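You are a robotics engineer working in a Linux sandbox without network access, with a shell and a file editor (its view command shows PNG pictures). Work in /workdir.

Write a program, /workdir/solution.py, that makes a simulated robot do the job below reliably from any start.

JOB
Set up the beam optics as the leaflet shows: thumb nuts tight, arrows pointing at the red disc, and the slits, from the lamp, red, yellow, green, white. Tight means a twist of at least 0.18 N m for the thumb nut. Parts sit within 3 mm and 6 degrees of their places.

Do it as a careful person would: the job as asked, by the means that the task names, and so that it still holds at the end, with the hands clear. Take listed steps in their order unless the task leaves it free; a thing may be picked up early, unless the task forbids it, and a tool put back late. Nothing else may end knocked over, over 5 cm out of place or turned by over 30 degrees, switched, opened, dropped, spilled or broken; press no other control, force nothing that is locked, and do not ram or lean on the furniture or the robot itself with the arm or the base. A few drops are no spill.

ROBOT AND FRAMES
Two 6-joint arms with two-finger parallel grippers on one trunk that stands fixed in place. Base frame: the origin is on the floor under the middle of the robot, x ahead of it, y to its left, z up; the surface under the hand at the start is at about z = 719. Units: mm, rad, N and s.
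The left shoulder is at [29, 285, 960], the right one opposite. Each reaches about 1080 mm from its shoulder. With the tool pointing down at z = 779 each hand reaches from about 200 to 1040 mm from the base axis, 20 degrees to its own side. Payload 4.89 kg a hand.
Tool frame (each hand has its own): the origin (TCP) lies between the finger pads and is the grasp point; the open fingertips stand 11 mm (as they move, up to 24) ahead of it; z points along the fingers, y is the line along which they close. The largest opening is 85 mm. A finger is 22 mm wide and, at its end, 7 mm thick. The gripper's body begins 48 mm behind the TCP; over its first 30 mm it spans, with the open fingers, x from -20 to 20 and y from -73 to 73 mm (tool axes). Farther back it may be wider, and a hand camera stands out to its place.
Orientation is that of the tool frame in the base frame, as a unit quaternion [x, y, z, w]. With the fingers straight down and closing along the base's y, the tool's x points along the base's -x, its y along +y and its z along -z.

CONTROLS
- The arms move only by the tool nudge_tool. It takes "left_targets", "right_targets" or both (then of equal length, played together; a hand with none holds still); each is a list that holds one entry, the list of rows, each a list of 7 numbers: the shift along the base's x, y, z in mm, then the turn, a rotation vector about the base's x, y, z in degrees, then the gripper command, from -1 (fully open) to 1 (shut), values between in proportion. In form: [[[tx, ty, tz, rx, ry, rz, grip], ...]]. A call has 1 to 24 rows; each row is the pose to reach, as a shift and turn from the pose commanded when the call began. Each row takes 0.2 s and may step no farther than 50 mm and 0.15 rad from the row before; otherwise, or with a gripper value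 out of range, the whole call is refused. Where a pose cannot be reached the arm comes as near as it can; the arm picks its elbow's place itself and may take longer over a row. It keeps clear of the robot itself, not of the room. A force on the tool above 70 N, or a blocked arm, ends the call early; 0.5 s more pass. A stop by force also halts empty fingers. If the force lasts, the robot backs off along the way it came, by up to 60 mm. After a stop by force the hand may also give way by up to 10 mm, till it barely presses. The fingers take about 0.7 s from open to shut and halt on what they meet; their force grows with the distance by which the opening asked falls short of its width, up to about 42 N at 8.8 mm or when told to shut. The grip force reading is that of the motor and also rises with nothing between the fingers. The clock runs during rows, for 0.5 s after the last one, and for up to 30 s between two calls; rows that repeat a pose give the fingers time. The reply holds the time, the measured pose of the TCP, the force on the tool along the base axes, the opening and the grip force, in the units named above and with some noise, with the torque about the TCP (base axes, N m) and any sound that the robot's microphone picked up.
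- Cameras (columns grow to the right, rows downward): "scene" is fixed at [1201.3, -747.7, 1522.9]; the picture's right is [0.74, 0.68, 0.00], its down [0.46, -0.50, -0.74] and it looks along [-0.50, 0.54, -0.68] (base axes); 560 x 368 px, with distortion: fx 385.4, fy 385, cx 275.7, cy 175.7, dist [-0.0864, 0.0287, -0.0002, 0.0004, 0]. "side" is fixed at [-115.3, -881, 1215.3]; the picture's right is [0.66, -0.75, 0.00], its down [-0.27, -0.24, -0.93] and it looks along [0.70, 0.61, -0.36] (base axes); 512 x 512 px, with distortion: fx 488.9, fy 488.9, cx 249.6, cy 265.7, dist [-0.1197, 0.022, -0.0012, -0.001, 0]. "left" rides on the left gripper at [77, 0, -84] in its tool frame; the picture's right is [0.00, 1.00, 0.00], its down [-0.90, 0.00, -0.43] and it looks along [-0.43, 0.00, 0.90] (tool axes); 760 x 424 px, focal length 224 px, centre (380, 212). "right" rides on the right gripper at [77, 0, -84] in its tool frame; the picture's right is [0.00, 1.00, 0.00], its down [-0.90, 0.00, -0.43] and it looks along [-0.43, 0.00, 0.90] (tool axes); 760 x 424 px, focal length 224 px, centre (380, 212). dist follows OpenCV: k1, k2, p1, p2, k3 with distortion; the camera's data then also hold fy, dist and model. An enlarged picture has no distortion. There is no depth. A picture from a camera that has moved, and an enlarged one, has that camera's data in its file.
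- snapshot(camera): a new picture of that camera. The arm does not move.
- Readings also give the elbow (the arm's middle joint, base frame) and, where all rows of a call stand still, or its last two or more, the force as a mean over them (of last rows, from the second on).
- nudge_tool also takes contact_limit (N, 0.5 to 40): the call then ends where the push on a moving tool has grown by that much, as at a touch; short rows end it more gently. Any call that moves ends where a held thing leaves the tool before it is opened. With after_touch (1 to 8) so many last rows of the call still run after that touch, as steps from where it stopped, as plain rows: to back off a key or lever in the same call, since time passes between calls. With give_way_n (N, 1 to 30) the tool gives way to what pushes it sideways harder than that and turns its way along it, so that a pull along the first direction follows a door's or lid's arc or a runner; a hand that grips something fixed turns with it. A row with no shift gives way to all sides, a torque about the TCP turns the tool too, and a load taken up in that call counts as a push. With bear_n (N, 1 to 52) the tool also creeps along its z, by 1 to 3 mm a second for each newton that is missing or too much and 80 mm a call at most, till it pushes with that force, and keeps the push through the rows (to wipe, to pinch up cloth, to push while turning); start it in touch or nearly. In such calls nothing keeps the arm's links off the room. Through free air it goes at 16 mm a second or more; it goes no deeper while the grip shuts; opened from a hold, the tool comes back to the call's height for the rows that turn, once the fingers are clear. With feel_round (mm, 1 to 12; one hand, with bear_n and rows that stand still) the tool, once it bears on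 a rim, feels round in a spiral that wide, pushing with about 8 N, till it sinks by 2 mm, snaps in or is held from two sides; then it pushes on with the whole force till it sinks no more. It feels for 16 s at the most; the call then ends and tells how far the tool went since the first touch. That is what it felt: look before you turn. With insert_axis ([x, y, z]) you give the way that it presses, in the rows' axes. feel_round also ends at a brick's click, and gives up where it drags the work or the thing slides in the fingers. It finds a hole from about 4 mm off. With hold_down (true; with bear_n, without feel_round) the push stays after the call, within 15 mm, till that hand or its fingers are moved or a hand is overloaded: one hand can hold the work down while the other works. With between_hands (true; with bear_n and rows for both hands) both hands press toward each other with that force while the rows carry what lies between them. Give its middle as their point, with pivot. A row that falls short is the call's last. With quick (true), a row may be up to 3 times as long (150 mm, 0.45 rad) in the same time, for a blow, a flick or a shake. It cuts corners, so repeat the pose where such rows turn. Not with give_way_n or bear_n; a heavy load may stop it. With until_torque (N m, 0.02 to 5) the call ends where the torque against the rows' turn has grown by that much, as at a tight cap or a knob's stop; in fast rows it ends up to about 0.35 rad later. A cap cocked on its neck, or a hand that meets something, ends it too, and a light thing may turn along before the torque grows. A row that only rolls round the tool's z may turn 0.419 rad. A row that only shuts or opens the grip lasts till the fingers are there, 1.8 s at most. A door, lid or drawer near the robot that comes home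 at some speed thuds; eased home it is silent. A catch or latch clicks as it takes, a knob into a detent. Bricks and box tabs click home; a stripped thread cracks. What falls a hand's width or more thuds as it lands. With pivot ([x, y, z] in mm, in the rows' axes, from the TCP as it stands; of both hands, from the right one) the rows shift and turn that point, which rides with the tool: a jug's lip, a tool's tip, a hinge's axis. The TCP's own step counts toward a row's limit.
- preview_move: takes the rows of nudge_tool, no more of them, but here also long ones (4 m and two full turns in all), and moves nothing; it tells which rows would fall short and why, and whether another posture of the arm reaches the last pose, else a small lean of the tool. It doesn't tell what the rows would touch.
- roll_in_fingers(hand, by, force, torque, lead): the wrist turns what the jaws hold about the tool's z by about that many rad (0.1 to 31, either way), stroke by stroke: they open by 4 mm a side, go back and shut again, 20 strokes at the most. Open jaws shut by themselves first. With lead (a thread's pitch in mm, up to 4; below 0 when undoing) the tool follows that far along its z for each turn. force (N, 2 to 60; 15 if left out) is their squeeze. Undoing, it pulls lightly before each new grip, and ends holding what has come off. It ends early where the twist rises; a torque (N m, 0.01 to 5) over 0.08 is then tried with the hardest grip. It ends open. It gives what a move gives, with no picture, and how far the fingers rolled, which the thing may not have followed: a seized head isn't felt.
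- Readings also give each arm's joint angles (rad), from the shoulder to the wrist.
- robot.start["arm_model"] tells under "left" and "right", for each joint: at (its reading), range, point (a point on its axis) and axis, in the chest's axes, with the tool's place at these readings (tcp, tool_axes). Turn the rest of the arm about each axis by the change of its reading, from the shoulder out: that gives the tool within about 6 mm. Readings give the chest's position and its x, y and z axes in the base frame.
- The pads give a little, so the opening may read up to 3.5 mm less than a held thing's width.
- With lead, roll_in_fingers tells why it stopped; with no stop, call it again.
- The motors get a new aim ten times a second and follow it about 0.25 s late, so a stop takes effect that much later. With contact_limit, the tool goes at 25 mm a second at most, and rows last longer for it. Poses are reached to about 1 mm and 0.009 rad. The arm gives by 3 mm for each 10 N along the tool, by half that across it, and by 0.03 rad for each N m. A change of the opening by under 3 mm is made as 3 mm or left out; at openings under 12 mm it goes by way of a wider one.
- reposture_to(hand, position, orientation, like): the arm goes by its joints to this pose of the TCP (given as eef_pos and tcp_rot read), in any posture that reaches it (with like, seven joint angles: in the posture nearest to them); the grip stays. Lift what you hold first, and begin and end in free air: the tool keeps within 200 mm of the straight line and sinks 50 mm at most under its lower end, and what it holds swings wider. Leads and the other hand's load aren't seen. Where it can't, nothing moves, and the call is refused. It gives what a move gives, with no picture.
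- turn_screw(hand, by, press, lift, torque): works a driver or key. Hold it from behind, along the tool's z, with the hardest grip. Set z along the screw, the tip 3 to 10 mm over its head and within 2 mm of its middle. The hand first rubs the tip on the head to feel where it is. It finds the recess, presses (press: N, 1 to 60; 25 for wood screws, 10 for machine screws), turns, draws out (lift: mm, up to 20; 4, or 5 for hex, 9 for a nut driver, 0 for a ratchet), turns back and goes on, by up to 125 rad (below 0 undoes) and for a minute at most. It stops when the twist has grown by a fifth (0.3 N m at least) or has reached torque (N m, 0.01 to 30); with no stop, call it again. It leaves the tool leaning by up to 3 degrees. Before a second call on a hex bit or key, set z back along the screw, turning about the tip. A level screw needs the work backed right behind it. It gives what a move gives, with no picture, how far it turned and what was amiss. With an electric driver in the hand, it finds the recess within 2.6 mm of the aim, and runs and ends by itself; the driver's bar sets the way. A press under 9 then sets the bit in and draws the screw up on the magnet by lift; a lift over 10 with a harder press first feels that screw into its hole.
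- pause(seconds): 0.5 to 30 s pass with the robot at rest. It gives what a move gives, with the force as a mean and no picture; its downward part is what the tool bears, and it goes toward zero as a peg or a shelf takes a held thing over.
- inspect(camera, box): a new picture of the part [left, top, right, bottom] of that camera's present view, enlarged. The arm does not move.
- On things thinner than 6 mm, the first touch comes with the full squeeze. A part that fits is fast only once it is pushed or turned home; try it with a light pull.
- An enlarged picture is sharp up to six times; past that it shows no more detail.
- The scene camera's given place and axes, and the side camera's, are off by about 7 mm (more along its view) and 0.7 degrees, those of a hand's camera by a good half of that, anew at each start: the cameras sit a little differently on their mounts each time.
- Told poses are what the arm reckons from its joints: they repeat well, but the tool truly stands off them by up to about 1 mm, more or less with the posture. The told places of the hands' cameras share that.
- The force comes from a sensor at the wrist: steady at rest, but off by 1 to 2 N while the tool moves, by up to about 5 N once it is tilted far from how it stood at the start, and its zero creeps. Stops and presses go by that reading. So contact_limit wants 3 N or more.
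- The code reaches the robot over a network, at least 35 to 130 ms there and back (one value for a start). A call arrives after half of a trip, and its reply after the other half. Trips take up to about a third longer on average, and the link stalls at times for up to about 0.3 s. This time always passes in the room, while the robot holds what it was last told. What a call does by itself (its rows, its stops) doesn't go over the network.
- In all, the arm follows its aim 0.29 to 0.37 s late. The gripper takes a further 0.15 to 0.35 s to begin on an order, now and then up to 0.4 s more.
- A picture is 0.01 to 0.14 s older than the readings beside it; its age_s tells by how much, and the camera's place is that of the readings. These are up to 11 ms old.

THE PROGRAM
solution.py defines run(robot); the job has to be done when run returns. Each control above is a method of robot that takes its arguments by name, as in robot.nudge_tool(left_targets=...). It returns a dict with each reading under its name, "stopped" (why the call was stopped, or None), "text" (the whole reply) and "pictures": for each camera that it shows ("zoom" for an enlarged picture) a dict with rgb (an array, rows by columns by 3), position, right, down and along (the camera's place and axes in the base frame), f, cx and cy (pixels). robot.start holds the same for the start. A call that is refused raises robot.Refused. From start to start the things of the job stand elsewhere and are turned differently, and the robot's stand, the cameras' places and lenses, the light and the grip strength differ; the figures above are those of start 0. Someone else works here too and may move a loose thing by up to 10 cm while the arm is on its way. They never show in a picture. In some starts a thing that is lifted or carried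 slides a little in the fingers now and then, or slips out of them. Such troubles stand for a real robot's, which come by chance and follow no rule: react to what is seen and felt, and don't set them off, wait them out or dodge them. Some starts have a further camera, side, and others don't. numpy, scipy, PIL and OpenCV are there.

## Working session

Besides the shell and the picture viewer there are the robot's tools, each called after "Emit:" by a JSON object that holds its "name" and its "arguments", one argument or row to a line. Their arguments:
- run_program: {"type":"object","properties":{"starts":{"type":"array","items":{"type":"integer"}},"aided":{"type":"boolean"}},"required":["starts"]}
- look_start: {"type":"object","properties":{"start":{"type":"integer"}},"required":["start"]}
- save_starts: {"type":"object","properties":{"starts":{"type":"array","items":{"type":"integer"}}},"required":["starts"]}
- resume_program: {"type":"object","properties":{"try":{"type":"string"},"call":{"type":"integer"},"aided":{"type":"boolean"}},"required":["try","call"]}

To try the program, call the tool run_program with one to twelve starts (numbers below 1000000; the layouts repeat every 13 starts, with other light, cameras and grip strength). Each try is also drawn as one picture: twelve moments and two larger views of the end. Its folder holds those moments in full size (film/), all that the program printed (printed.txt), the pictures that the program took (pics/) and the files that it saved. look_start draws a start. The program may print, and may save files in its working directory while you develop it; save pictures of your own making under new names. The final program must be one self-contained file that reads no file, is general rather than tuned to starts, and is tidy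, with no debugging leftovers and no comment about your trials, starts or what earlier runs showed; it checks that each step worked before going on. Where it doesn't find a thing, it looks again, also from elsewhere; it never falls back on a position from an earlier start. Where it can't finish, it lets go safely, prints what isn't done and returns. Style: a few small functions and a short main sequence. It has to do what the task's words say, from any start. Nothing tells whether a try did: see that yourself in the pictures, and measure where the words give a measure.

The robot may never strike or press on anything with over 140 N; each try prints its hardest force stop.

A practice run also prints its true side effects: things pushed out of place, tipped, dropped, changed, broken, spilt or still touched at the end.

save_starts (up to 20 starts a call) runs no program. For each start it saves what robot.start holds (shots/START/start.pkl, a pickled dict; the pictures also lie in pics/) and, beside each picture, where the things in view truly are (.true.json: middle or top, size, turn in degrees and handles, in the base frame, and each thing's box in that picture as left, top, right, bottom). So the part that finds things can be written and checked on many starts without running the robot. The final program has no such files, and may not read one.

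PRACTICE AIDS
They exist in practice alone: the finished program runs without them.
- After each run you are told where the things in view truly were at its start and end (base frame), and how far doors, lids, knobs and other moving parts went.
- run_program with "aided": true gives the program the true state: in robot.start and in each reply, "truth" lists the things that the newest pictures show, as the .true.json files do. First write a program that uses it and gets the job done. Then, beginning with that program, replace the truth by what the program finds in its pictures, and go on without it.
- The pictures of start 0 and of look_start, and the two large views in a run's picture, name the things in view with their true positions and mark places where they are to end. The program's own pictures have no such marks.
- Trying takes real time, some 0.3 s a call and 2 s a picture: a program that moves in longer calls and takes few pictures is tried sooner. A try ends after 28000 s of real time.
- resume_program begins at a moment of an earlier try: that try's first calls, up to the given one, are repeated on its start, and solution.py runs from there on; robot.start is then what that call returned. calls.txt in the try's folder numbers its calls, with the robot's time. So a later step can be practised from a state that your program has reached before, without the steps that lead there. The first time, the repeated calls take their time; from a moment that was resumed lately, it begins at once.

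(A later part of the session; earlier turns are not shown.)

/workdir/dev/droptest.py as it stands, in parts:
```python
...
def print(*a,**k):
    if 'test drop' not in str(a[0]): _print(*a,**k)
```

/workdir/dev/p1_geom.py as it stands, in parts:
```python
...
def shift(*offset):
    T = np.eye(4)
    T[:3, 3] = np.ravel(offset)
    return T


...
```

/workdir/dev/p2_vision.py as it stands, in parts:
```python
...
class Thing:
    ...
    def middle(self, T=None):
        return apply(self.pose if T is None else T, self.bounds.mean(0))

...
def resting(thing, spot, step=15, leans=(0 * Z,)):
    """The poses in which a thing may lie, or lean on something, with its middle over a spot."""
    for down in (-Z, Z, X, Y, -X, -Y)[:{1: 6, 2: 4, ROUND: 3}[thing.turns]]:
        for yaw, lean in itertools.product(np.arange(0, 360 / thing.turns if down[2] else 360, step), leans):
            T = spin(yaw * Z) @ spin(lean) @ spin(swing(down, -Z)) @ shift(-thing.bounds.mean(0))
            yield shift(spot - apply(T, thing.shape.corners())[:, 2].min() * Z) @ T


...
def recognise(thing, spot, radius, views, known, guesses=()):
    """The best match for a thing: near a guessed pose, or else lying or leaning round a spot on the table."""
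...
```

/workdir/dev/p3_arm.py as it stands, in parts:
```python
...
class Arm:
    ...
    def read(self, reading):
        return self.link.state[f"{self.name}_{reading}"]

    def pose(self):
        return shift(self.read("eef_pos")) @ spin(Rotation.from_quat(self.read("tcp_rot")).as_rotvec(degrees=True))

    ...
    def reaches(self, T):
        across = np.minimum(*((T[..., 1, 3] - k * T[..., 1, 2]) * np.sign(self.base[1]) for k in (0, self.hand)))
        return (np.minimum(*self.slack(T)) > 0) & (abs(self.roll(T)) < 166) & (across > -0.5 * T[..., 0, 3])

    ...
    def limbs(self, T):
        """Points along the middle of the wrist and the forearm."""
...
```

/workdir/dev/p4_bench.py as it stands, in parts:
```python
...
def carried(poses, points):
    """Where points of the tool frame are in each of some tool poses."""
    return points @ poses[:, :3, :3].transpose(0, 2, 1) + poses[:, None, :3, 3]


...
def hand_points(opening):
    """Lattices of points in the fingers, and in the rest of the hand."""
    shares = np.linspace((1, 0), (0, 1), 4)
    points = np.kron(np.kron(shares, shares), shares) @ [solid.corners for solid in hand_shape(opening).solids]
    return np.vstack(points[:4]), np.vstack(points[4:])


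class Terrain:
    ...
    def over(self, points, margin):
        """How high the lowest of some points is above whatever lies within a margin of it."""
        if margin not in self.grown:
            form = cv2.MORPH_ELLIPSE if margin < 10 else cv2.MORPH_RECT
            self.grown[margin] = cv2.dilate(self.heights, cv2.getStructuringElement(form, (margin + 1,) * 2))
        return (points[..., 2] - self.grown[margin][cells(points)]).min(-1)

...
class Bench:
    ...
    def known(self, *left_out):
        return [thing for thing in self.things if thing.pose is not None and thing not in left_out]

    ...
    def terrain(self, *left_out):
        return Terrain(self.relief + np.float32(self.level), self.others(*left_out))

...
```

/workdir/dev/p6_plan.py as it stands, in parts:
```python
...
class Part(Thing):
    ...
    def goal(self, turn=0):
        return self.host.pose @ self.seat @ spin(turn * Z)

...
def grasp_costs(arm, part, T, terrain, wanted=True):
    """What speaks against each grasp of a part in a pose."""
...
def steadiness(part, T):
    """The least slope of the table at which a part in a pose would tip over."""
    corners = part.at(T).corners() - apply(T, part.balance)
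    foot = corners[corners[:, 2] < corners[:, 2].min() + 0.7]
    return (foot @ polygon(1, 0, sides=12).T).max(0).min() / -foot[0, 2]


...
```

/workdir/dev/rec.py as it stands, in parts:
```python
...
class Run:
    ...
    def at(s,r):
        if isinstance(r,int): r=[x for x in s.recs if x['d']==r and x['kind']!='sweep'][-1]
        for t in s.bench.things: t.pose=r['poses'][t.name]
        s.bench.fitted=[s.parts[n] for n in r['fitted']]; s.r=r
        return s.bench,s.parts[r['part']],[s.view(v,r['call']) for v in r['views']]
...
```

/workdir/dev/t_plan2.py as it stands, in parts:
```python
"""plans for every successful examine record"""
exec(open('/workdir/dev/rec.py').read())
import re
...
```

Emit:
{"name": "run_program", "arguments": {
  "starts": [66,67,69,70,71,73,74,77]
}}

```text
start 66: the program ran to its end; ended at 2437 s after 976 calls; force stops 0; side effects: none; picture: runs/020_start66/film.png
truly, at the start (base frame, mm): optics rail middle [871.0, 178.0, 735.0], turned -83.0 degrees; blue slit housing middle [539.0, 391.0, 736.0], turned -126.0 degrees; collimator block middle [619.0, 136.0, 736.0], turned -67.0 degrees; orange slit housing middle [639.0, -14.0, 741.0], turned 111.0 degrees; collimator block middle [807.0, 50.0, 736.0], turned 31.0 degrees; green slit card middle [932.0, -367.0, 718.0], turned 179.0 degrees; red slit card middle [944.0, -283.0, 718.0], turned -150.0 degrees; white slit card middle [638.0, -256.0, 722.0], turned -30.0 degrees; yellow slit card middle [506.0, -228.0, 718.0], turned -28.0 degrees; setting lamp middle [836.0, 645.0, 742.0], turned 60.0 degrees; light sensor middle [790.0, -54.0, 742.0], turned 148.0 degrees; sample table middle [1019.0, -48.0, 724.0], turned 60.0 degrees;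 test disc middle [972.0, 514.0, 727.0], turned 108.0 degrees; thumb nut middle [704.0, 262.0, 733.0], turned 7.0 degrees; thumb nut middle [736.0, 157.0, 723.0], turned 137.0 degrees; parts board middle [675.0, 359.0, 717.0], turned -88.0 degrees
truly, at the end (base frame, mm): optics rail middle [872.0, 179.0, 735.0], turned -83.0 degrees; blue slit housing middle [858.0, 296.0, 756.0], turned -83.0 degrees; collimator block middle [852.0, 345.0, 776.0], turned -84.0 degrees; orange slit housing middle [886.0, 61.0, 756.0], turned 97.0 degrees; collimator block middle [892.0, 12.0, 776.0], turned 97.0 degrees; green slit card middle [885.0, 64.0, 778.0], turned 97.0 degrees; red slit card middle [855.0, 318.0, 778.0], turned 97.0 degrees; white slit card middle [888.0, 39.0, 778.0], turned -83.0 degrees; yellow slit card middle [858.0, 293.0, 778.0], turned 97.0 degrees; setting lamp middle [845.0, 402.0, 764.0], turned -84.0 degrees; light sensor middle [898.0, -45.0, 764.0], turned 97.0 degrees; sample table middle [872.0, 179.0, 746.0], turned 66.0 degrees; test disc middle [871.0, 179.0, 759.0], turned 168.0 degrees; thumb nut middle [880.0, 110.0, 759.0], turned 59.0 degrees; thumb nut middle [864.0, 247.0, 759.0], turned -16.0 degrees
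The green slit card: it slipped out of the fingers.
The lamp: it slipped out of the fingers.
The red disc: it slipped out of the fingers.
The beam optics are set up.

start 67: the program ran to its end; ended at 2972 s after 1181 calls; force stops 0; side effects: none; picture: runs/020_start67/film.png
truly, at the start (base frame, mm): optics rail middle [742.0, -126.0, 735.0], turned -93.0 degrees; blue slit housing middle [664.0, 247.0, 746.0], turned 99.0 degrees; collimator block middle [834.0, 155.0, 737.0], turned 11.0 degrees; orange slit housing middle [596.0, -226.0, 741.0], turned -175.0 degrees; collimator block middle [451.0, -267.0, 737.0], turned -169.0 degrees; green slit card middle [481.0, -644.0, 717.0], turned -117.0 degrees; red slit card middle [487.0, -340.0, 720.0], turned 41.0 degrees; white slit card middle [842.0, -404.0, 717.0], turned -172.0 degrees; yellow slit card middle [489.0, -435.0, 720.0], turned 12.0 degrees; setting lamp middle [772.0, 311.0, 743.0], turned -86.0 degrees; light sensor middle [854.0, -525.0, 743.0], turned 87.0 degrees; sample table middle [932.0, -529.0, 724.0], turned -9.0 degrees; test disc middle [924.0, 294.0, 717.0], turned 45.0 degrees; thumb nut middle [585.0, 53.0, 732.0], turned 25.0 degrees; thumb nut middle [647.0, -349.0, 723.0], turned 177.0 degrees; parts board middle [743.0, 223.0, 716.0], turned -91.0 degrees
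truly, at the end (base frame, mm): optics rail middle [741.0, -126.0, 735.0], turned -93.0 degrees; blue slit housing middle [749.0, 0.0, 757.0], turned -93.0 degrees; collimator block middle [752.0, 53.0, 779.0], turned 86.0 degrees; orange slit housing middle [734.0, -254.0, 757.0], turned 87.0 degrees; collimator block middle [730.0, -307.0, 779.0], turned -93.0 degrees; green slit card middle [733.0, -252.0, 781.0], turned -93.0 degrees; red slit card middle [750.0, 24.0, 781.0], turned 87.0 degrees; white slit card middle [640.0, -17.0, 727.0], turned 10.0 degrees; yellow slit card middle [749.0, -3.0, 781.0], turned 86.0 degrees; setting lamp middle [756.0, 115.0, 767.0], turned -93.0 degrees; light sensor middle [727.0, -367.0, 767.0], turned 86.0 degrees; sample table middle [741.0, -126.0, 747.0], turned 21.0 degrees; test disc middle [741.0, -127.0, 762.0], turned 112.0 degrees; thumb nut middle [737.0, -200.0, 759.0], turned -24.0 degrees; thumb nut middle [746.0, -52.0, 759.0], turned -98.0 degrees; purple slit card middle [650.0, -662.0, 745.0], turned -11.0 degrees
The white slit card: it was not found.
The white slit card: it was not found.
The lamp: the left hand did not get there (None).
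The white slit card: it was not found.
The white slit card: it was not found.
The beam optics are set up.

start 69: the program did not end by itself; ended at 1356 s after 588 calls; force stops 0; side effects: none; picture: runs/020_start69/film.png
truly, at the start (base frame, mm): optics rail middle [779.0, -146.0, 736.0], turned -90.0 degrees; blue slit housing middle [618.0, 284.0, 746.0], turned 164.0 degrees; collimator block middle [593.0, -79.0, 737.0], turned -100.0 degrees; orange slit housing middle [486.0, -215.0, 736.0], turned -108.0 degrees; collimator block middle [608.0, -246.0, 721.0], turned 164.0 degrees; green slit card middle [550.0, -545.0, 721.0], turned 1.0 degrees; red slit card middle [503.0, -722.0, 717.0], turned 163.0 degrees; white slit card middle [495.0, -338.0, 717.0], turned 119.0 degrees; yellow slit card middle [398.0, -375.0, 717.0], turned -12.0 degrees; setting lamp middle [682.0, 198.0, 754.0], turned -178.0 degrees; light sensor middle [477.0, -639.0, 743.0], turned -95.0 degrees; sample table middle [963.0, -483.0, 724.0], turned -29.0 degrees; test disc middle [931.0, 151.0, 717.0], turned -14.0 degrees; thumb nut middle [660.0, 81.0, 722.0], turned -21.0 degrees; thumb nut middle [671.0, -216.0, 722.0], turned 171.0 degrees; parts board middle [600.0, -453.0, 715.0], turned -89.0 degrees
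truly, at the end (base frame, mm): optics rail middle [778.0, -146.0, 736.0], turned -90.0 degrees; blue slit housing middle [779.0, -15.0, 758.0], turned -90.0 degrees; collimator block middle [778.0, -333.0, 781.0], turned -91.0 degrees; orange slit housing middle [778.0, -277.0, 758.0], turned 90.0 degrees; collimator block middle [780.0, 41.0, 781.0], turned -90.0 degrees; green slit card middle [778.0, -274.0, 783.0], turned 89.0 degrees; red slit card middle [779.0, 10.0, 783.0], turned 90.0 degrees; white slit card middle [778.0, -302.0, 783.0], turned 90.0 degrees; yellow slit card middle [779.0, -17.0, 783.0], turned 90.0 degrees; setting lamp middle [682.0, 198.0, 754.0], turned -178.0 degrees; light sensor middle [477.0, -639.0, 743.0], turned -95.0 degrees; sample table middle [963.0, -483.0, 724.0], turned -29.0 degrees; test disc middle [931.0, 151.0, 717.0], turned -14.0 degrees; thumb nut middle [778.0, -222.0, 761.0], turned 5.0 degrees; thumb nut middle [779.0, -69.0, 761.0], turned -179.0 degrees; leaflet middle [941.0, -153.0, 852.0], turned -90.0 degrees
The collimator of the blue housing: it slipped out of the fingers.
The white slit card: it slipped out of the fingers.
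The green slit card: it slipped out of the fingers.

start 70: the program ran to its end; ended at 2279 s after 887 calls; force stops 0; side effects: none; picture: runs/020_start70/film.png
truly, at the start (base frame, mm): optics rail middle [907.0, 79.0, 743.0], turned -85.0 degrees; blue slit housing middle [759.0, 536.0, 743.0], turned 167.0 degrees; collimator block middle [979.0, 311.0, 744.0], turned -57.0 degrees; orange slit housing middle [521.0, -208.0, 743.0], turned 66.0 degrees; collimator block middle [668.0, -361.0, 744.0], turned 33.0 degrees; green slit card middle [1016.0, -362.0, 726.0], turned -122.0 degrees; red slit card middle [968.0, -470.0, 726.0], turned 33.0 degrees; white slit card middle [776.0, -363.0, 726.0], turned -146.0 degrees; yellow slit card middle [920.0, -501.0, 726.0], turned 94.0 degrees; setting lamp middle [737.0, 385.0, 755.0], turned -17.0 degrees; light sensor middle [880.0, -235.0, 767.0], turned -137.0 degrees; sample table middle [1109.0, -342.0, 732.0], turned 132.0 degrees; test disc middle [986.0, 451.0, 735.0], turned 174.0 degrees; thumb nut middle [684.0, 226.0, 741.0], turned -176.0 degrees; thumb nut middle [799.0, -102.0, 731.0], turned -168.0 degrees; parts board middle [685.0, -112.0, 725.0], turned -72.0 degrees
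truly, at the end (base frame, mm): optics rail middle [906.0, 79.0, 743.0], turned -85.0 degrees; blue slit housing middle [895.0, 200.0, 764.0], turned -85.0 degrees; collimator block middle [922.0, -94.0, 785.0], turned -85.0 degrees; orange slit housing middle [917.0, -43.0, 764.0], turned 95.0 degrees; collimator block middle [891.0, 252.0, 785.0], turned 95.0 degrees; green slit card middle [917.0, -40.0, 787.0], turned 95.0 degrees; red slit card middle [894.0, 223.0, 787.0], turned -85.0 degrees; white slit card middle [919.0, -65.0, 787.0], turned 95.0 degrees; yellow slit card middle [896.0, 198.0, 787.0], turned -85.0 degrees; setting lamp middle [885.0, 310.0, 773.0], turned -85.0 degrees; light sensor middle [928.0, -151.0, 773.0], turned 96.0 degrees; sample table middle [906.0, 79.0, 754.0], turned 174.0 degrees; test disc middle [906.0, 79.0, 768.0], turned 142.0 degrees; thumb nut middle [900.0, 150.0, 768.0], turned -84.0 degrees; thumb nut middle [913.0, 9.0, 768.0], turned -142.0 degrees
The sample table: it was no longer there.
The beam optics are set up.

start 71: the program ran to its end; ended at 2539 s after 959 calls; force stops 0; side effects: none; picture: runs/020_start71/film.png
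truly, at the start (base frame, mm): optics rail middle [912.0, 138.0, 739.0], turned -93.0 degrees; blue slit housing middle [744.0, 585.0, 748.0], turned -88.0 degrees; collimator block middle [778.0, 150.0, 740.0], turned 172.0 degrees; orange slit housing middle [656.0, -145.0, 750.0], turned -178.0 degrees; collimator block middle [833.0, 39.0, 740.0], turned 128.0 degrees; green slit card middle [558.0, -240.0, 722.0], turned 76.0 degrees; red slit card middle [993.0, -402.0, 722.0], turned 110.0 degrees; white slit card middle [685.0, -332.0, 722.0], turned 72.0 degrees; yellow slit card middle [1019.0, -321.0, 722.0], turned -119.0 degrees; setting lamp middle [808.0, 363.0, 746.0], turned -72.0 degrees; light sensor middle [602.0, -342.0, 746.0], turned 101.0 degrees; sample table middle [1018.0, -173.0, 728.0], turned 16.0 degrees; test disc middle [929.0, 469.0, 732.0], turned -176.0 degrees; thumb nut middle [692.0, 315.0, 737.0], turned 116.0 degrees; thumb nut middle [819.0, -134.0, 727.0], turned -24.0 degrees; parts board middle [719.0, -111.0, 721.0], turned -94.0 degrees
truly, at the end (base frame, mm): optics rail middle [913.0, 138.0, 739.0], turned -93.0 degrees; blue slit housing middle [918.0, 255.0, 759.0], turned -92.0 degrees; collimator block middle [920.0, 305.0, 779.0], turned -92.0 degrees; orange slit housing middle [907.0, 19.0, 759.0], turned 87.0 degrees; collimator block middle [905.0, -31.0, 779.0], turned 87.0 degrees; green slit card middle [908.0, 21.0, 781.0], turned -93.0 degrees; red slit card middle [919.0, 278.0, 781.0], turned 88.0 degrees; white slit card middle [906.0, -4.0, 781.0], turned 87.0 degrees; yellow slit card middle [918.0, 253.0, 781.0], turned -92.0 degrees; setting lamp middle [923.0, 362.0, 768.0], turned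 -93.0 degrees; light sensor middle [903.0, -87.0, 768.0], turned 87.0 degrees; sample table middle [913.0, 137.0, 749.0], turned -35.0 degrees; test disc middle [912.0, 137.0, 763.0], turned -53.0 degrees; thumb nut middle [960.0, 58.0, 728.0], turned 39.0 degrees; thumb nut middle [916.0, 206.0, 762.0], turned -3.0 degrees
The white slit card: it slipped out of the fingers.
The sample table: the fingers did not close on it.
The beam optics are set up.

start 73: the program ran to its end; ended at 1744 s after 717 calls; force stops 0; side effects: none; picture: runs/020_start73/film.png
truly, at the start (base frame, mm): optics rail middle [898.0, -108.0, 743.0], turned -90.0 degrees; blue slit housing middle [680.0, -39.0, 743.0], turned -9.0 degrees; collimator block middle [816.0, -175.0, 744.0], turned -52.0 degrees; orange slit housing middle [718.0, -422.0, 753.0], turned -155.0 degrees; collimator block middle [648.0, 77.0, 744.0], turned 17.0 degrees; green slit card middle [694.0, -655.0, 724.0], turned 143.0 degrees; red slit card middle [809.0, -280.0, 728.0], turned -120.0 degrees; white slit card middle [998.0, -613.0, 724.0], turned 171.0 degrees; yellow slit card middle [603.0, -620.0, 724.0], turned 79.0 degrees; setting lamp middle [906.0, 256.0, 761.0], turned 37.0 degrees; light sensor middle [904.0, -509.0, 768.0], turned 31.0 degrees; sample table middle [553.0, -516.0, 731.0], turned 79.0 degrees; test disc middle [935.0, 356.0, 724.0], turned -158.0 degrees; thumb nut middle [784.0, -25.0, 730.0], turned -97.0 degrees; thumb nut middle [674.0, -124.0, 730.0], turned 102.0 degrees; parts board middle [736.0, 188.0, 723.0], turned -89.0 degrees
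truly, at the end (base frame, mm): optics rail middle [898.0, -108.0, 743.0], turned -90.0 degrees; blue slit housing middle [899.0, 21.0, 765.0], turned -90.0 degrees; collimator block middle [896.0, -292.0, 787.0], turned -90.0 degrees; orange slit housing middle [897.0, -237.0, 765.0], turned 90.0 degrees; collimator block middle [899.0, 76.0, 787.0], turned 90.0 degrees; green slit card middle [897.0, -234.0, 789.0], turned 90.0 degrees; red slit card middle [899.0, 46.0, 789.0], turned 90.0 degrees; white slit card middle [896.0, -261.0, 789.0], turned 90.0 degrees; yellow slit card middle [899.0, 19.0, 789.0], turned 90.0 degrees; setting lamp middle [900.0, 137.0, 775.0], turned -90.0 degrees; light sensor middle [896.0, -354.0, 775.0], turned 90.0 degrees; sample table middle [898.0, -108.0, 754.0], turned -166.0 degrees; test disc middle [897.0, -108.0, 769.0], turned -142.0 degrees; thumb nut middle [899.0, -33.0, 768.0], turned 140.0 degrees; thumb nut middle [898.0, -184.0, 768.0], turned -179.0 degrees
The beam optics are set up.

start 74: the program ran to its end; ended at 2858 s after 1155 calls; force stops 0; side effects: none; picture: runs/020_start74/film.png
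truly, at the start (base frame, mm): optics rail middle [865.0, 136.0, 743.0], turned -88.0 degrees; blue slit housing middle [609.0, 379.0, 753.0], turned -42.0 degrees; collimator block middle [732.0, 232.0, 744.0], turned 130.0 degrees; orange slit housing middle [678.0, -259.0, 753.0], turned 110.0 degrees; collimator block middle [677.0, 160.0, 744.0], turned 88.0 degrees; green slit card middle [578.0, -180.0, 726.0], turned 86.0 degrees; red slit card middle [757.0, -462.0, 726.0], turned -167.0 degrees; white slit card middle [601.0, -373.0, 726.0], turned -129.0 degrees; yellow slit card middle [494.0, -200.0, 726.0], turned 22.0 degrees; setting lamp middle [936.0, 598.0, 750.0], turned -153.0 degrees; light sensor middle [791.0, -23.0, 750.0], turned -118.0 degrees; sample table middle [1091.0, -221.0, 732.0], turned -128.0 degrees; test disc middle [1057.0, 408.0, 726.0], turned -108.0 degrees; thumb nut middle [755.0, 313.0, 731.0], turned 72.0 degrees; thumb nut middle [737.0, 129.0, 731.0], turned -55.0 degrees; purple slit card middle [761.0, -396.0, 752.0], turned 2.0 degrees
truly, at the end (base frame, mm): 
The green slit card: it was not found.
The green slit card: it was not found.
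The lamp: it was no longer there.
The green slit card: it was not found.
The green slit card: it was not found.
The beam optics are set up.

start 77: the program ran to its end; ended at 2856 s after 1066 calls; force stops 0; side effects: none; picture: runs/020_start77/film.png
truly, at the start (base frame, mm): optics rail middle [875.0, 104.0, 738.0], turned -85.0 degrees; blue slit housing middle [594.0, 454.0, 749.0], turned -128.0 degrees; collimator block middle [621.0, 113.0, 740.0], turned -15.0 degrees; orange slit housing middle [698.0, -344.0, 749.0], turned 3.0 degrees; collimator block middle [803.0, -53.0, 740.0], turned -33.0 degrees; green slit card middle [879.0, -342.0, 719.0], turned 10.0 degrees; red slit card middle [975.0, -397.0, 719.0], turned 27.0 degrees; white slit card middle [624.0, -479.0, 719.0], turned -168.0 degrees; yellow slit card middle [573.0, -409.0, 719.0], turned 45.0 degrees; setting lamp middle [853.0, 457.0, 757.0], turned 72.0 degrees; light sensor middle [695.0, -207.0, 757.0], turned 166.0 degrees; sample table middle [1083.0, -304.0, 726.0], turned -64.0 degrees; test disc middle [811.0, 564.0, 719.0], turned -80.0 degrees; thumb nut middle [781.0, 170.0, 725.0], turned 103.0 degrees; thumb nut middle [632.0, -5.0, 725.0], turned -45.0 degrees; parts board middle [728.0, -201.0, 718.0], turned -85.0 degrees
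truly, at the end (base frame, mm): optics rail middle [875.0, 104.0, 738.0], turned -85.0 degrees; blue slit housing middle [863.0, 237.0, 761.0], turned -84.0 degrees; collimator block middle [893.0, -85.0, 784.0], turned -85.0 degrees; orange slit housing middle [888.0, -29.0, 761.0], turned 95.0 degrees; collimator block middle [858.0, 292.0, 784.0], turned -85.0 degrees; green slit card middle [950.0, -24.0, 745.0], turned -84.0 degrees; red slit card middle [861.0, 262.0, 786.0], turned 96.0 degrees; white slit card middle [891.0, -54.0, 786.0], turned 95.0 degrees; yellow slit card middle [863.0, 234.0, 786.0], turned 96.0 degrees; setting lamp middle [852.0, 355.0, 771.0], turned -85.0 degrees; light sensor middle [900.0, -147.0, 771.0], turned 96.0 degrees; sample table middle [875.0, 104.0, 750.0], turned -178.0 degrees; test disc middle [773.0, 72.0, 719.0], turned -33.0 degrees; thumb nut middle [868.0, 181.0, 765.0], turned -152.0 degrees; thumb nut middle [883.0, 27.0, 765.0], turned -149.0 degrees
The blue housing: it did not go in.
The thumb nut of the blue housing: it slipped out of the fingers.
The green slit card: no way to grip it was found.
The green slit card: no way to grip it was found.
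The green slit card: no way to grip it was found.
The red disc: no way to grip it was found.
The red disc: no way to grip it was found.
The red disc: no way to grip it was found.
The green slit card: no way to grip it was found.
The green slit card: no way to grip it was found.
The green slit card: no way to grip it was found.
The green slit card: no way to grip it was found.
The beam optics are set up.
```

```bash
cd /workdir; ls -la --time-style=full-iso runs/020_start69 | grep -v " d0" | cut -c24-; tail -5 runs/020_start69/log.txt | cut -c1-200; tail -3 runs/020_start69/printed.txt; tail -3 runs/020_start69/calls.txt | cut -c1-200; grep real runs/020*/log.txt; python dev/brief.py 020 | sed -E "s/sweep ([a-z]+ [a-z]+)[a-z ]* \[('[^']*')?(, '[^']*')*\]/sw \1 \2/g; s/ tilt / t/g" | grep -E "==|!!|inseat|H0" | cut -c1-520
```

```text
nt    4096 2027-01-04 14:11:30.756479871 +0000 .
nt    4096 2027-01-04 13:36:23.792391002 +0000 ..
nt   12853 1970-01-01 00:00:00.000000000 +0000 calls.txt
nt    4096 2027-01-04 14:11:26.332479684 +0000 film
nt 1429130 1970-01-01 00:00:00.000000000 +0000 film.png
nt    6537 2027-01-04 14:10:17.076928086 +0000 log.txt
nt   20480 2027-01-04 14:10:17.550777625 +0000 pics
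nt     171 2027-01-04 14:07:39.408313472 +0000 printed.txt
nt   78417 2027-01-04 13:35:41.364431801 +0000 solution.py
  examine 0.83 d53 [ 566. -149.  717.] tilt 90
  take right cost 116 w 32 lean 30/60 like 0.88 [-0.2  0.   0. ]
  in hand 0.79 [ 0.2 -0.2  0.6] [-0.4  0.   0. ] host [165, 178, [0.7, -0.5, 0.1], 0.0]
  in hand 0.79 [-0.4 -0.1 -0.1] [-0.2  0.  -0. ] host [123, 129, [-0.2, -0.1, 0.1], 0.0]
  down [ 0.1  0.3 -0.6]
The collimator of the blue housing: it slipped out of the fingers.
The white slit card: it slipped out of the fingers.
The green slit card: it slipped out of the fingers.
586 1348.7 s nudge_tool
587 1350.5 s nudge_tool
588 1355.5 s nudge_tool
runs/020_start66/log.txt:  real 3431 cpu 815
runs/020_start67/log.txt:  real 4657 cpu 1571
runs/020_start70/log.txt:  real 2974 cpu 626
runs/020_start71/log.txt:  real 3636 cpu 958
runs/020_start73/log.txt:  real 2369 cpu 437
runs/020_start74/log.txt:  real 3682 cpu 865
runs/020_start77/log.txt:  real 3821 cpu 955
== 020_start66
collimator orange housing 846: L30(15/15) | H0.76S(z-4,1deg) | v-0 | ok
green 1222: Rs254(0/0) | L140(45/45) | lost stopped in row 18 | !! it slipped out of the f | ex 0.00 d58 [778 40 742] t26 | sw green slit  | ex 0.00 d59 [886 66 782] t2 | sw green slit '0.49 d60 [831 -40 746] t179' | ex 0.65 d60 [832 -40 739] t180 | take right STAGE cost 500 w 11 lean 0/0 like 0.42 [-0.5 0.1 0] | take left STAGE cost 333 w 11 lean 60/30 like 0.63 [-0.3 -0.3 0] | L167(61/30) | v6 | ok
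lamp 1707: L14(0/0) | DROP | ex 0.91 d69 [780 456 737] t90 | L82(61/30) | lost stopped in row 6  | !! it slipped out of the f | ex 0.00 d71 [760 476 749] t85 | sweep lamp ['0.87 d72 [773 571 732] t89'] | ex 0.88 d72 [773 571 732] t90 | L87(60/30) | v-1 | ok
red disc 2197: L174(10/30) | lost stopped in row 4  | !! it slipped out of the f | ex 0.95 d89 [982 510 725] t19 | L209(17/30) | DROP | ex 0.94 d91 [867 186 763] t8 | seated? [-5.1 7.6 3.3] 8.3 [349, 379, [0.0, -0.1, -0.1], 0.0] | L79(8/0) | v-0 | ok
green 2416: ok | !!The beam optics are set  | real 3431 cpu 815
== 020_start67
white 1228: R131(31/60) | DROP | ex 0.00 d53 [726 -245 743] t2 | sw white slit '0.42 d54 [770 -358 759] t155' | ex 0.36 d54 [787 -446 748] t35 | ex 0.39 d55 [508 -310 740] t139 | ex 0.37 d56 [783 -446 740] t49 | ex 0.02 d57 [729 -285 789] t178 | sw white slit '0.57 d58 [656 -740 737] t129' | ex 0.43 d58 [619 -692 771] t47 | ex 0.35 d59 [623 -687 751] t160 | ex 0.39 d60 [669 244 717] t96 | ex 0.32 d61 [685 -697 755] t90 | !! it was not found. | ex 0.40 d62 [689 -284 736] t167 | sw spare card '0.63 d63 [650 -662 746]
lamp 1999: L13(0/0) | !! the left hand did not g | ex 0.96 d74 [768 313 743] t0 | L15(0/0) | v-0 | ok
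white 2502: ex 0.00 d101 [731 -278 782] t1 | sw spare card '0.61 d102 [650 -662 747] t2' | sw white slit '0.45 d102 [673 -634 752] t76' | ex 0.28 d102 [668 -699 743] t111 | ex 0.25 d103 [306 472 754] t47 | ex 0.33 d104 [667 -648 786] t96 | !! it was not found. | ex 0.01 d105 [729 -278 782] t1 | sw spare card '0.63 d106 [650 -662 746] t2' | sw white slit '0.56 d106 [677 278 743] t162' | ex 0.42 d106 [650 218 740] t45 | ex 0.41 d107 [645 210 741] t38 | ex 0.28 d108 [619 -604 766] t19 | ex 0.19 d109 [610 -610 757] t72
green 2939: ok | !!The beam optics are set  | real 4657 cpu 1571
== 020_start69
collimator blue 471: R89(45/45) | lost stopped in row 6  | !! it slipped out of the f | ex 0.00 d21 [645 -186 729] t75 | sw collimator of '0.88 d22 [627 -274 728] t80' | ex 0.84 d22 [627 -275 727] t76 | R73(46/30) | v0 | ex 0.66 d25 [780 41 780] t1 | ok
white 1032: R122(46/45) | lost stopped in row 5  | !! it slipped out of the f | ex 0.87 d42 [464 -294 717] t91 | R121(60/30) | v-0 | ok
green 1138: Rs241(8/0) | lost stopped in row 5  | !! it slipped out of the f | ex 0.90 d49 [581 -145 717] t90 | R118(45/45) | DROP | ex 0.00 d50 [778 -275 783] t3 | sw green slit '0.86 d51 [674 -260 716] t90' | ex 0.89 d51 [674 -260 717] t90 | Rs245(2/0) | R116(30/60) | v-1
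== 020_start70
sample table 1907: take right cost 105 w 56 lean 46/45 like 0.10 [-3.5 -0.3 -0] | !! it was no longer there. | ex 0.87 d80 [1090 -266 732] t1 | R94(46/45) | DROP | ex 0.90 d82 [896 108 754] t3 | L45(2/0) | v0 | ok
green 2261: ok | !!The beam optics are set  | real 2974 cpu 626
== 020_start71
blue housing 164: L18(8/0) | H0.9S(z-6,2deg) | v-0 | ok
white 1066: ex 0.39 d45 [662 -428 737] t85 | sw white slit '0.75 d46 [685 -332 718] t89' | ex 0.90 d46 [684 -331 722] t91 | take left cost 146 w 28 lean 61/30 like 0.86 [0.3 -2.2 -0] | lost stopped in row 24 | !! it slipped out of the f | ex 0.35 d47 [858 -120 758] t23 | sw white slit '0.67 d48 [955 -326 717] t91' | ex 0.87 d48 [954 -325 721] t91 | Rs283(2/0) | L142(45/45) | v-0 | ok
sample table 1717: R71(31/30) | DROP | ex 0.44 d74 [967 89 757] t129 | ex 0.48 d75 [960 14 771] t114 | sw sample table '0.48 d76 [755 -92 742] t85' | ex 0.38 d76 [694 237 747] t87 | ex 0.25 d77 [726 46 742] t101 | ex 0.60 d78 [972 313 773] t110 | ex 0.62 d79 [965 291 775] t113 | take left STAGE cost 255 w 54 lean 17/21 like 0.51 [-1.3 -0.6 -0] | opening 44.5 for 54.0 | !! the fingers did not clo | ex 0.52 d81 [980 322 740] t54 | ex 0.51 d82 [983 323 736] t52 | sw sample table '0.53 d83 [828 462 743] t88' | ex 0.35 
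green 2519: ok | !!The beam optics are set  | real 3636 cpu 958
== 020_start73
green 1729: ok | !!The beam optics are set  | real 2369 cpu 437
== 020_start74
green 1583: L146(45/45) | DROP | ex 0.23 d58 [793 75 747] t179 | sw green slit  | ex 0.00 d59 [867 22 787] t3 | sw spare card '0.62 d60 [761 -395 751] t0' | sw green slit  | !! it was not found. | ex 0.00 d60 [870 21 787] t4 | sw spare card '0.64 d61 [761 -395 752] t2' | sw green slit  | !! it was not found. | !!The green slit card SKIP
lamp 1957: take left cost 16 w 41 lean 0/0 like 0.00 [-1 -3.5 -0] | !! it was no longer there. | ex 0.93 d62 [898 636 750] t0 | L17(0/0) | DROP | ex 0.95 d64 [835 377 782] t0 | L14(0/0) | v-0 | ok
green 2576: ex 0.00 d94 [865 22 787] t5 | sw green slit  | !! it was not found. | ex 0.00 d95 [867 20 785] t2 | sw green slit  | !! it was not found. | !!The green slit card SKIP | !!The beam optics are set  | real 3682 cpu 865
== 020_start77
blue housing 157: L14(0/0) | DROP | ex 0.82 d2 [772 245 736] t90 | take left STAGE cost 316 w 50 lean 30/60 like 0.65 [-0.3 -0.1 0] | L81(60/30) | H0.46S(z4,9deg) | H0.41(z0,0deg) | v7 | inseat 177/331 2 | H0.37(z0,1deg) | v8 | inseat 131/270 0 | v9 | inseat 79/221 1 | !! it did not go in. | ex 0.86 d13 [462 25 785] t90 | L85(45/45) | H0.64S(z-4,4deg) | v7 | inseat 211/327 4 | v1 | ok
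nut blue 586: L37(1/0) | DROP | ex 0.00 d28 [859 171 735] t91 | sw thumb nut '0.62 d29 [712 -23 725] t92' | ex 0.86 d29 [712 -22 726] t91 | Ls238(2/0) | lost stopped in row 4  | !! it slipped out of the f | ex 0.00 d31 [679 -49 737] t91 | sw thumb nut '0.67 d32 [776 -55 726] t92' | ex 0.84 d32 [775 -55 727] t91 | Ls367(13/15) | L102(45/45) | v7 | ok | ok
nut orange housing 998: L45(1/0) | DROP | ex 0.86 d40 [854 62 749] t91 | L110(45/45) | H0.62S(z1,6deg) | v18 | F8 | ok | ok
green 1775: Rs301(1/0) | L116(30/60) | DROP | ex 0.00 d82 [880 -21 758] t4 | sw green slit '0.56 d83 [951 -23 746] t165' | ex 0.75 d83 [950 -24 746] t164 | !! no way to grip it was f | ex 0.71 d85 [950 -23 746] t164 | !! no way to grip it was f | ex 0.82 d87 [950 -23 746] t163 | !! no way to grip it was f | !!The green slit card SKIP
sample table 2277: R71(31/30) | DROP | ex 0.76 d102 [864 78 747] t27 | R85(21/15) | H0.81S(z5,0deg) | v-1 | ok
red disc 2405: L58(1/0) | DROP | ex 0.00 d108 [840 123 740] t99 | sw red disc '0.91 d109 [773 72 719] t177' | ex 0.93 d109 [773 72 719] t180 | !! no way to grip it was f | ex 0.93 d111 [773 72 719] t180 | !! no way to grip it was f | ex 0.93 d113 [773 72 719] t180 | !! no way to grip it was f | !!The red disc SKIPPED
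green 2643: !! no way to grip it was f | ex 0.34 d122 [950 -24 745] t164 | sw green slit '0.61 d123 [950 -24 746] t164' | ex 0.83 d123 [950 -24 746] t164 | !! no way to grip it was f | ex 0.69 d125 [950 -24 745] t164 | !! no way to grip it was f | ex 0.83 d127 [950 -24 745] t164 | !! no way to grip it was f | !!The green slit card SKIP | !!The beam optics are set  | real 3821 cpu 955
```

View /tmp/a.png

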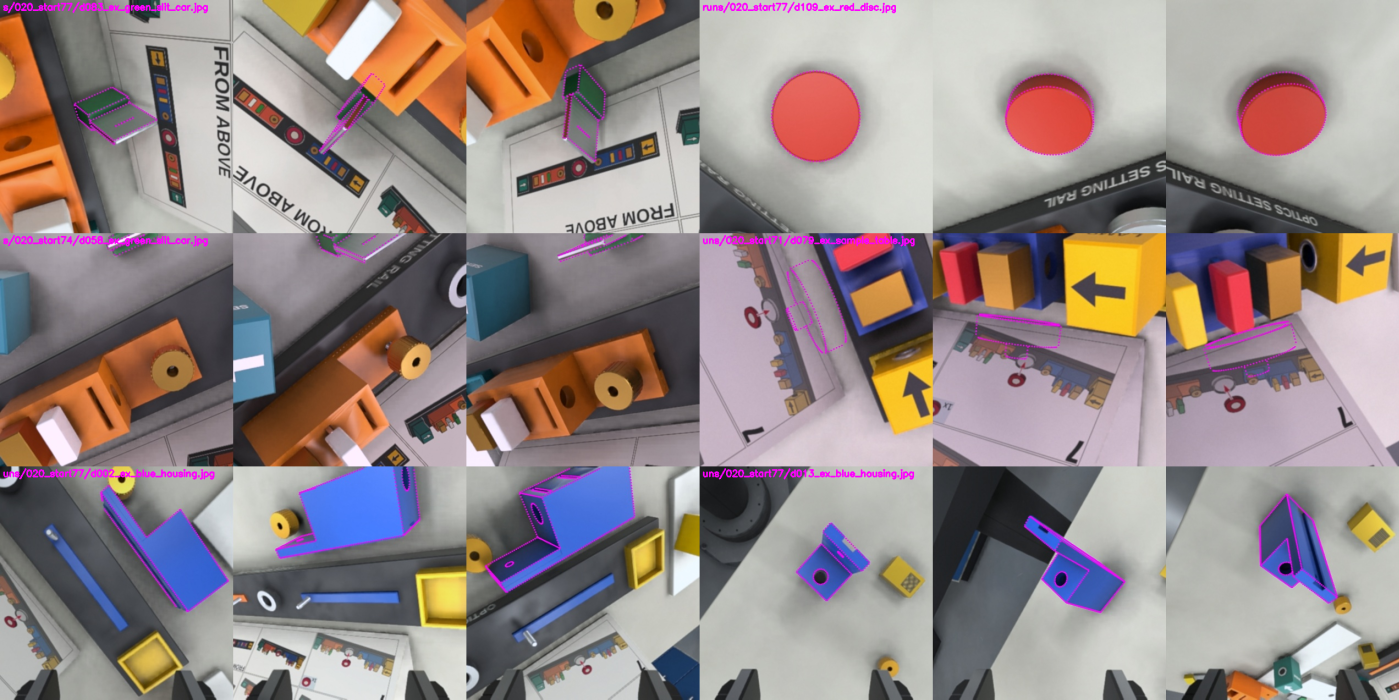

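View /tmp/b.png

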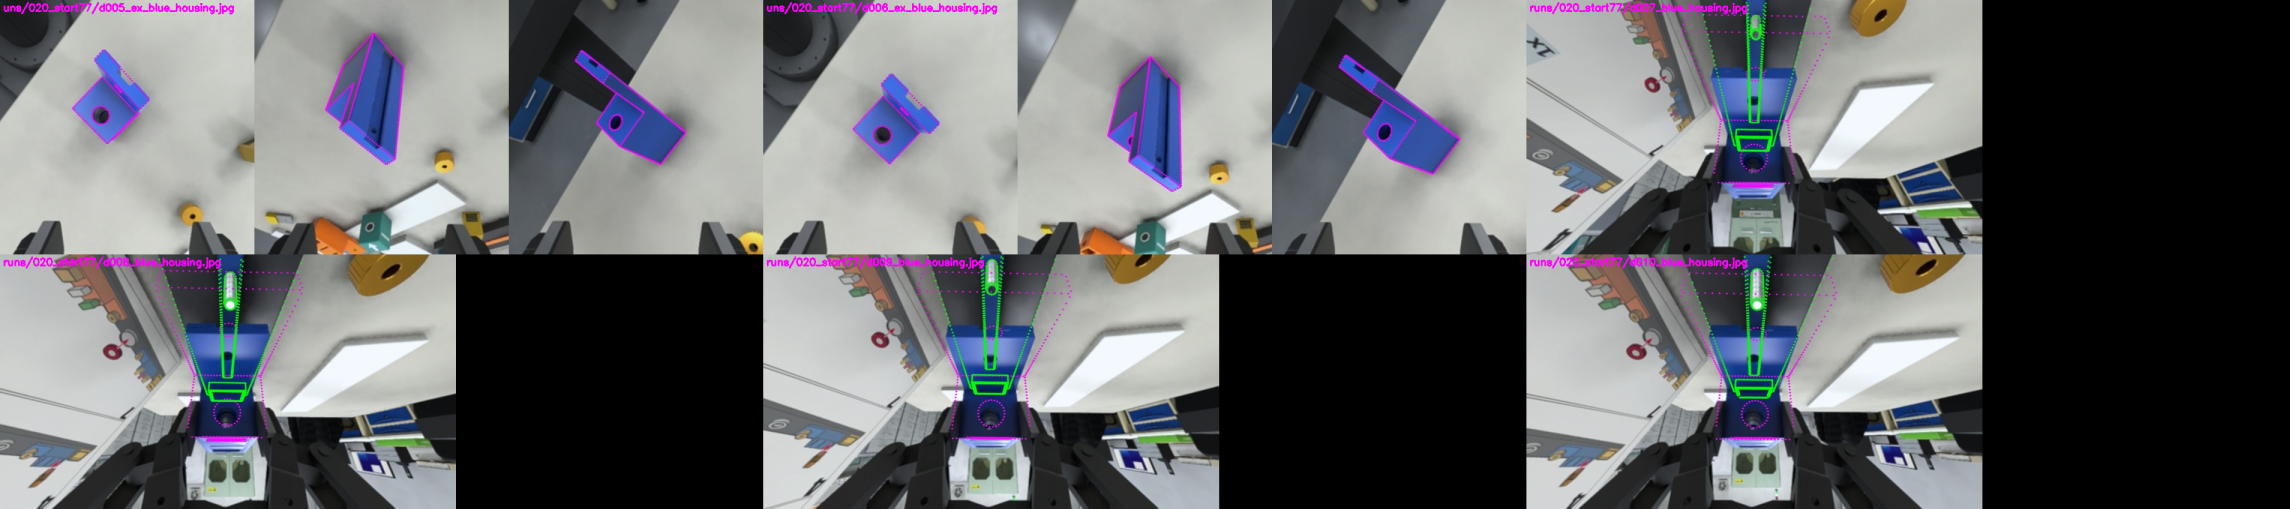

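```bash
cd /workdir; cat > /tmp/t.py <<'E'
exec(open('/workdir/dev/rec.py').read())
R=Run('020_start67'); r=[x for x in R.recs if x['d']==74][0]
for c in R.calls[r['call']-17:r['call']-9]: print(c[0],c[1],c[2],c[4][:260].replace('\n',' '))
R=Run('020_start77')
for d in (109,83):
    b,p,views=R.at(d); m=p.middle(); spot=np.append(m[:2],b.level); p.pose=recognise(p,spot,40,views,b.known(p),[p.pose]).pose; ter=b.terrain(p); G,W,K=p.grasps
    def leans(T):
        out=[]
        for a in b.arms:
            c=grasp_costs(a,p,T,ter); ok=np.isfinite(c); out.append(sorted(set(zip(W[ok].round().tolist(),(np.degrees(np.arccos(-(T@G[ok])[:,2,2].clip(-1,1)))/15).round().__mul__(15).tolist()))))
        return out
    print(p.name,'take',leans(p.pose)); print('seat',leans(shift(0,0,2)@p.goal()))
    if d==109:
        for T in list(resting(p,np.array([540,0,b.level]),30))[:4]: print(round(steadiness(p,T),3),leans(T)[0])
    else:
        tools=p.pose@G
        for a in b.arms:
            i=np.flatnonzero(a.reaches(tools)&a.reaches(shift(0,0,50)@tools)&(tools[:,2,2]<-.47)&(abs(W-32)<2)); t=tools[i]; f,body=(carried(t,x) for x in hand_points(42)); L=a.limbs(t)
            A=np.column_stack([t[:,:3,2],K[i],ter.over(f,0)-1,ter.over(body,6)-5,ter.over(L,60)-50,ter.over(L,20)-105]); print(A[np.argsort(-A[:,4:].min(1))[:3]])
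E
python /tmp/t.py
```

```text
inspect None None 
nudge_tool 2021.0 None 
inspect None None 
nudge_tool 2022.0 None 
nudge_tool 2026.9 None 
nudge_tool 2028.5 None 
nudge_tool 2030.0 None 
nudge_tool 2033.6 None 
red disc take [[(53.0, 0.0), (53.0, 15.0), (53.0, 30.0), (53.0, 45.0), (53.0, 60.0)], [(53.0, 0.0), (53.0, 15.0), (53.0, 30.0), (53.0, 45.0), (53.0, 60.0)]]
seat [[(53.0, 0.0), (53.0, 15.0), (53.0, 30.0)], [(53.0, 15.0), (53.0, 30.0)]]
5.704 [(53.0, 0.0), (53.0, 15.0), (53.0, 30.0), (53.0, 45.0), (53.0, 60.0)]
3.199 [(53.0, 0.0), (53.0, 15.0), (53.0, 30.0), (53.0, 45.0), (53.0, 60.0)]
0.142 [(13.0, 0.0), (13.0, 15.0), (13.0, 30.0), (13.0, 45.0), (13.0, 60.0), (53.0, 0.0), (53.0, 15.0), (53.0, 30.0), (53.0, 45.0), (53.0, 60.0)]
0.142 [(13.0, 0.0), (13.0, 15.0), (13.0, 30.0), (13.0, 45.0), (13.0, 60.0), (53.0, 0.0), (53.0, 15.0), (53.0, 30.0), (53.0, 45.0), (53.0, 60.0)]
green slit card take [[], []]
seat [[(12.0, 15.0), (12.0, 30.0), (12.0, 45.0), (12.0, 60.0), (32.0, 15.0), (32.0, 30.0), (32.0, 45.0), (32.0, 60.0)], [(12.0, 0.0), (12.0, 15.0), (12.0, 30.0), (12.0, 45.0), (12.0, 60.0), (32.0, 15.0), (32.0, 30.0), (32.0, 45.0), (32.0, 60.0)]]
[]
[]
```

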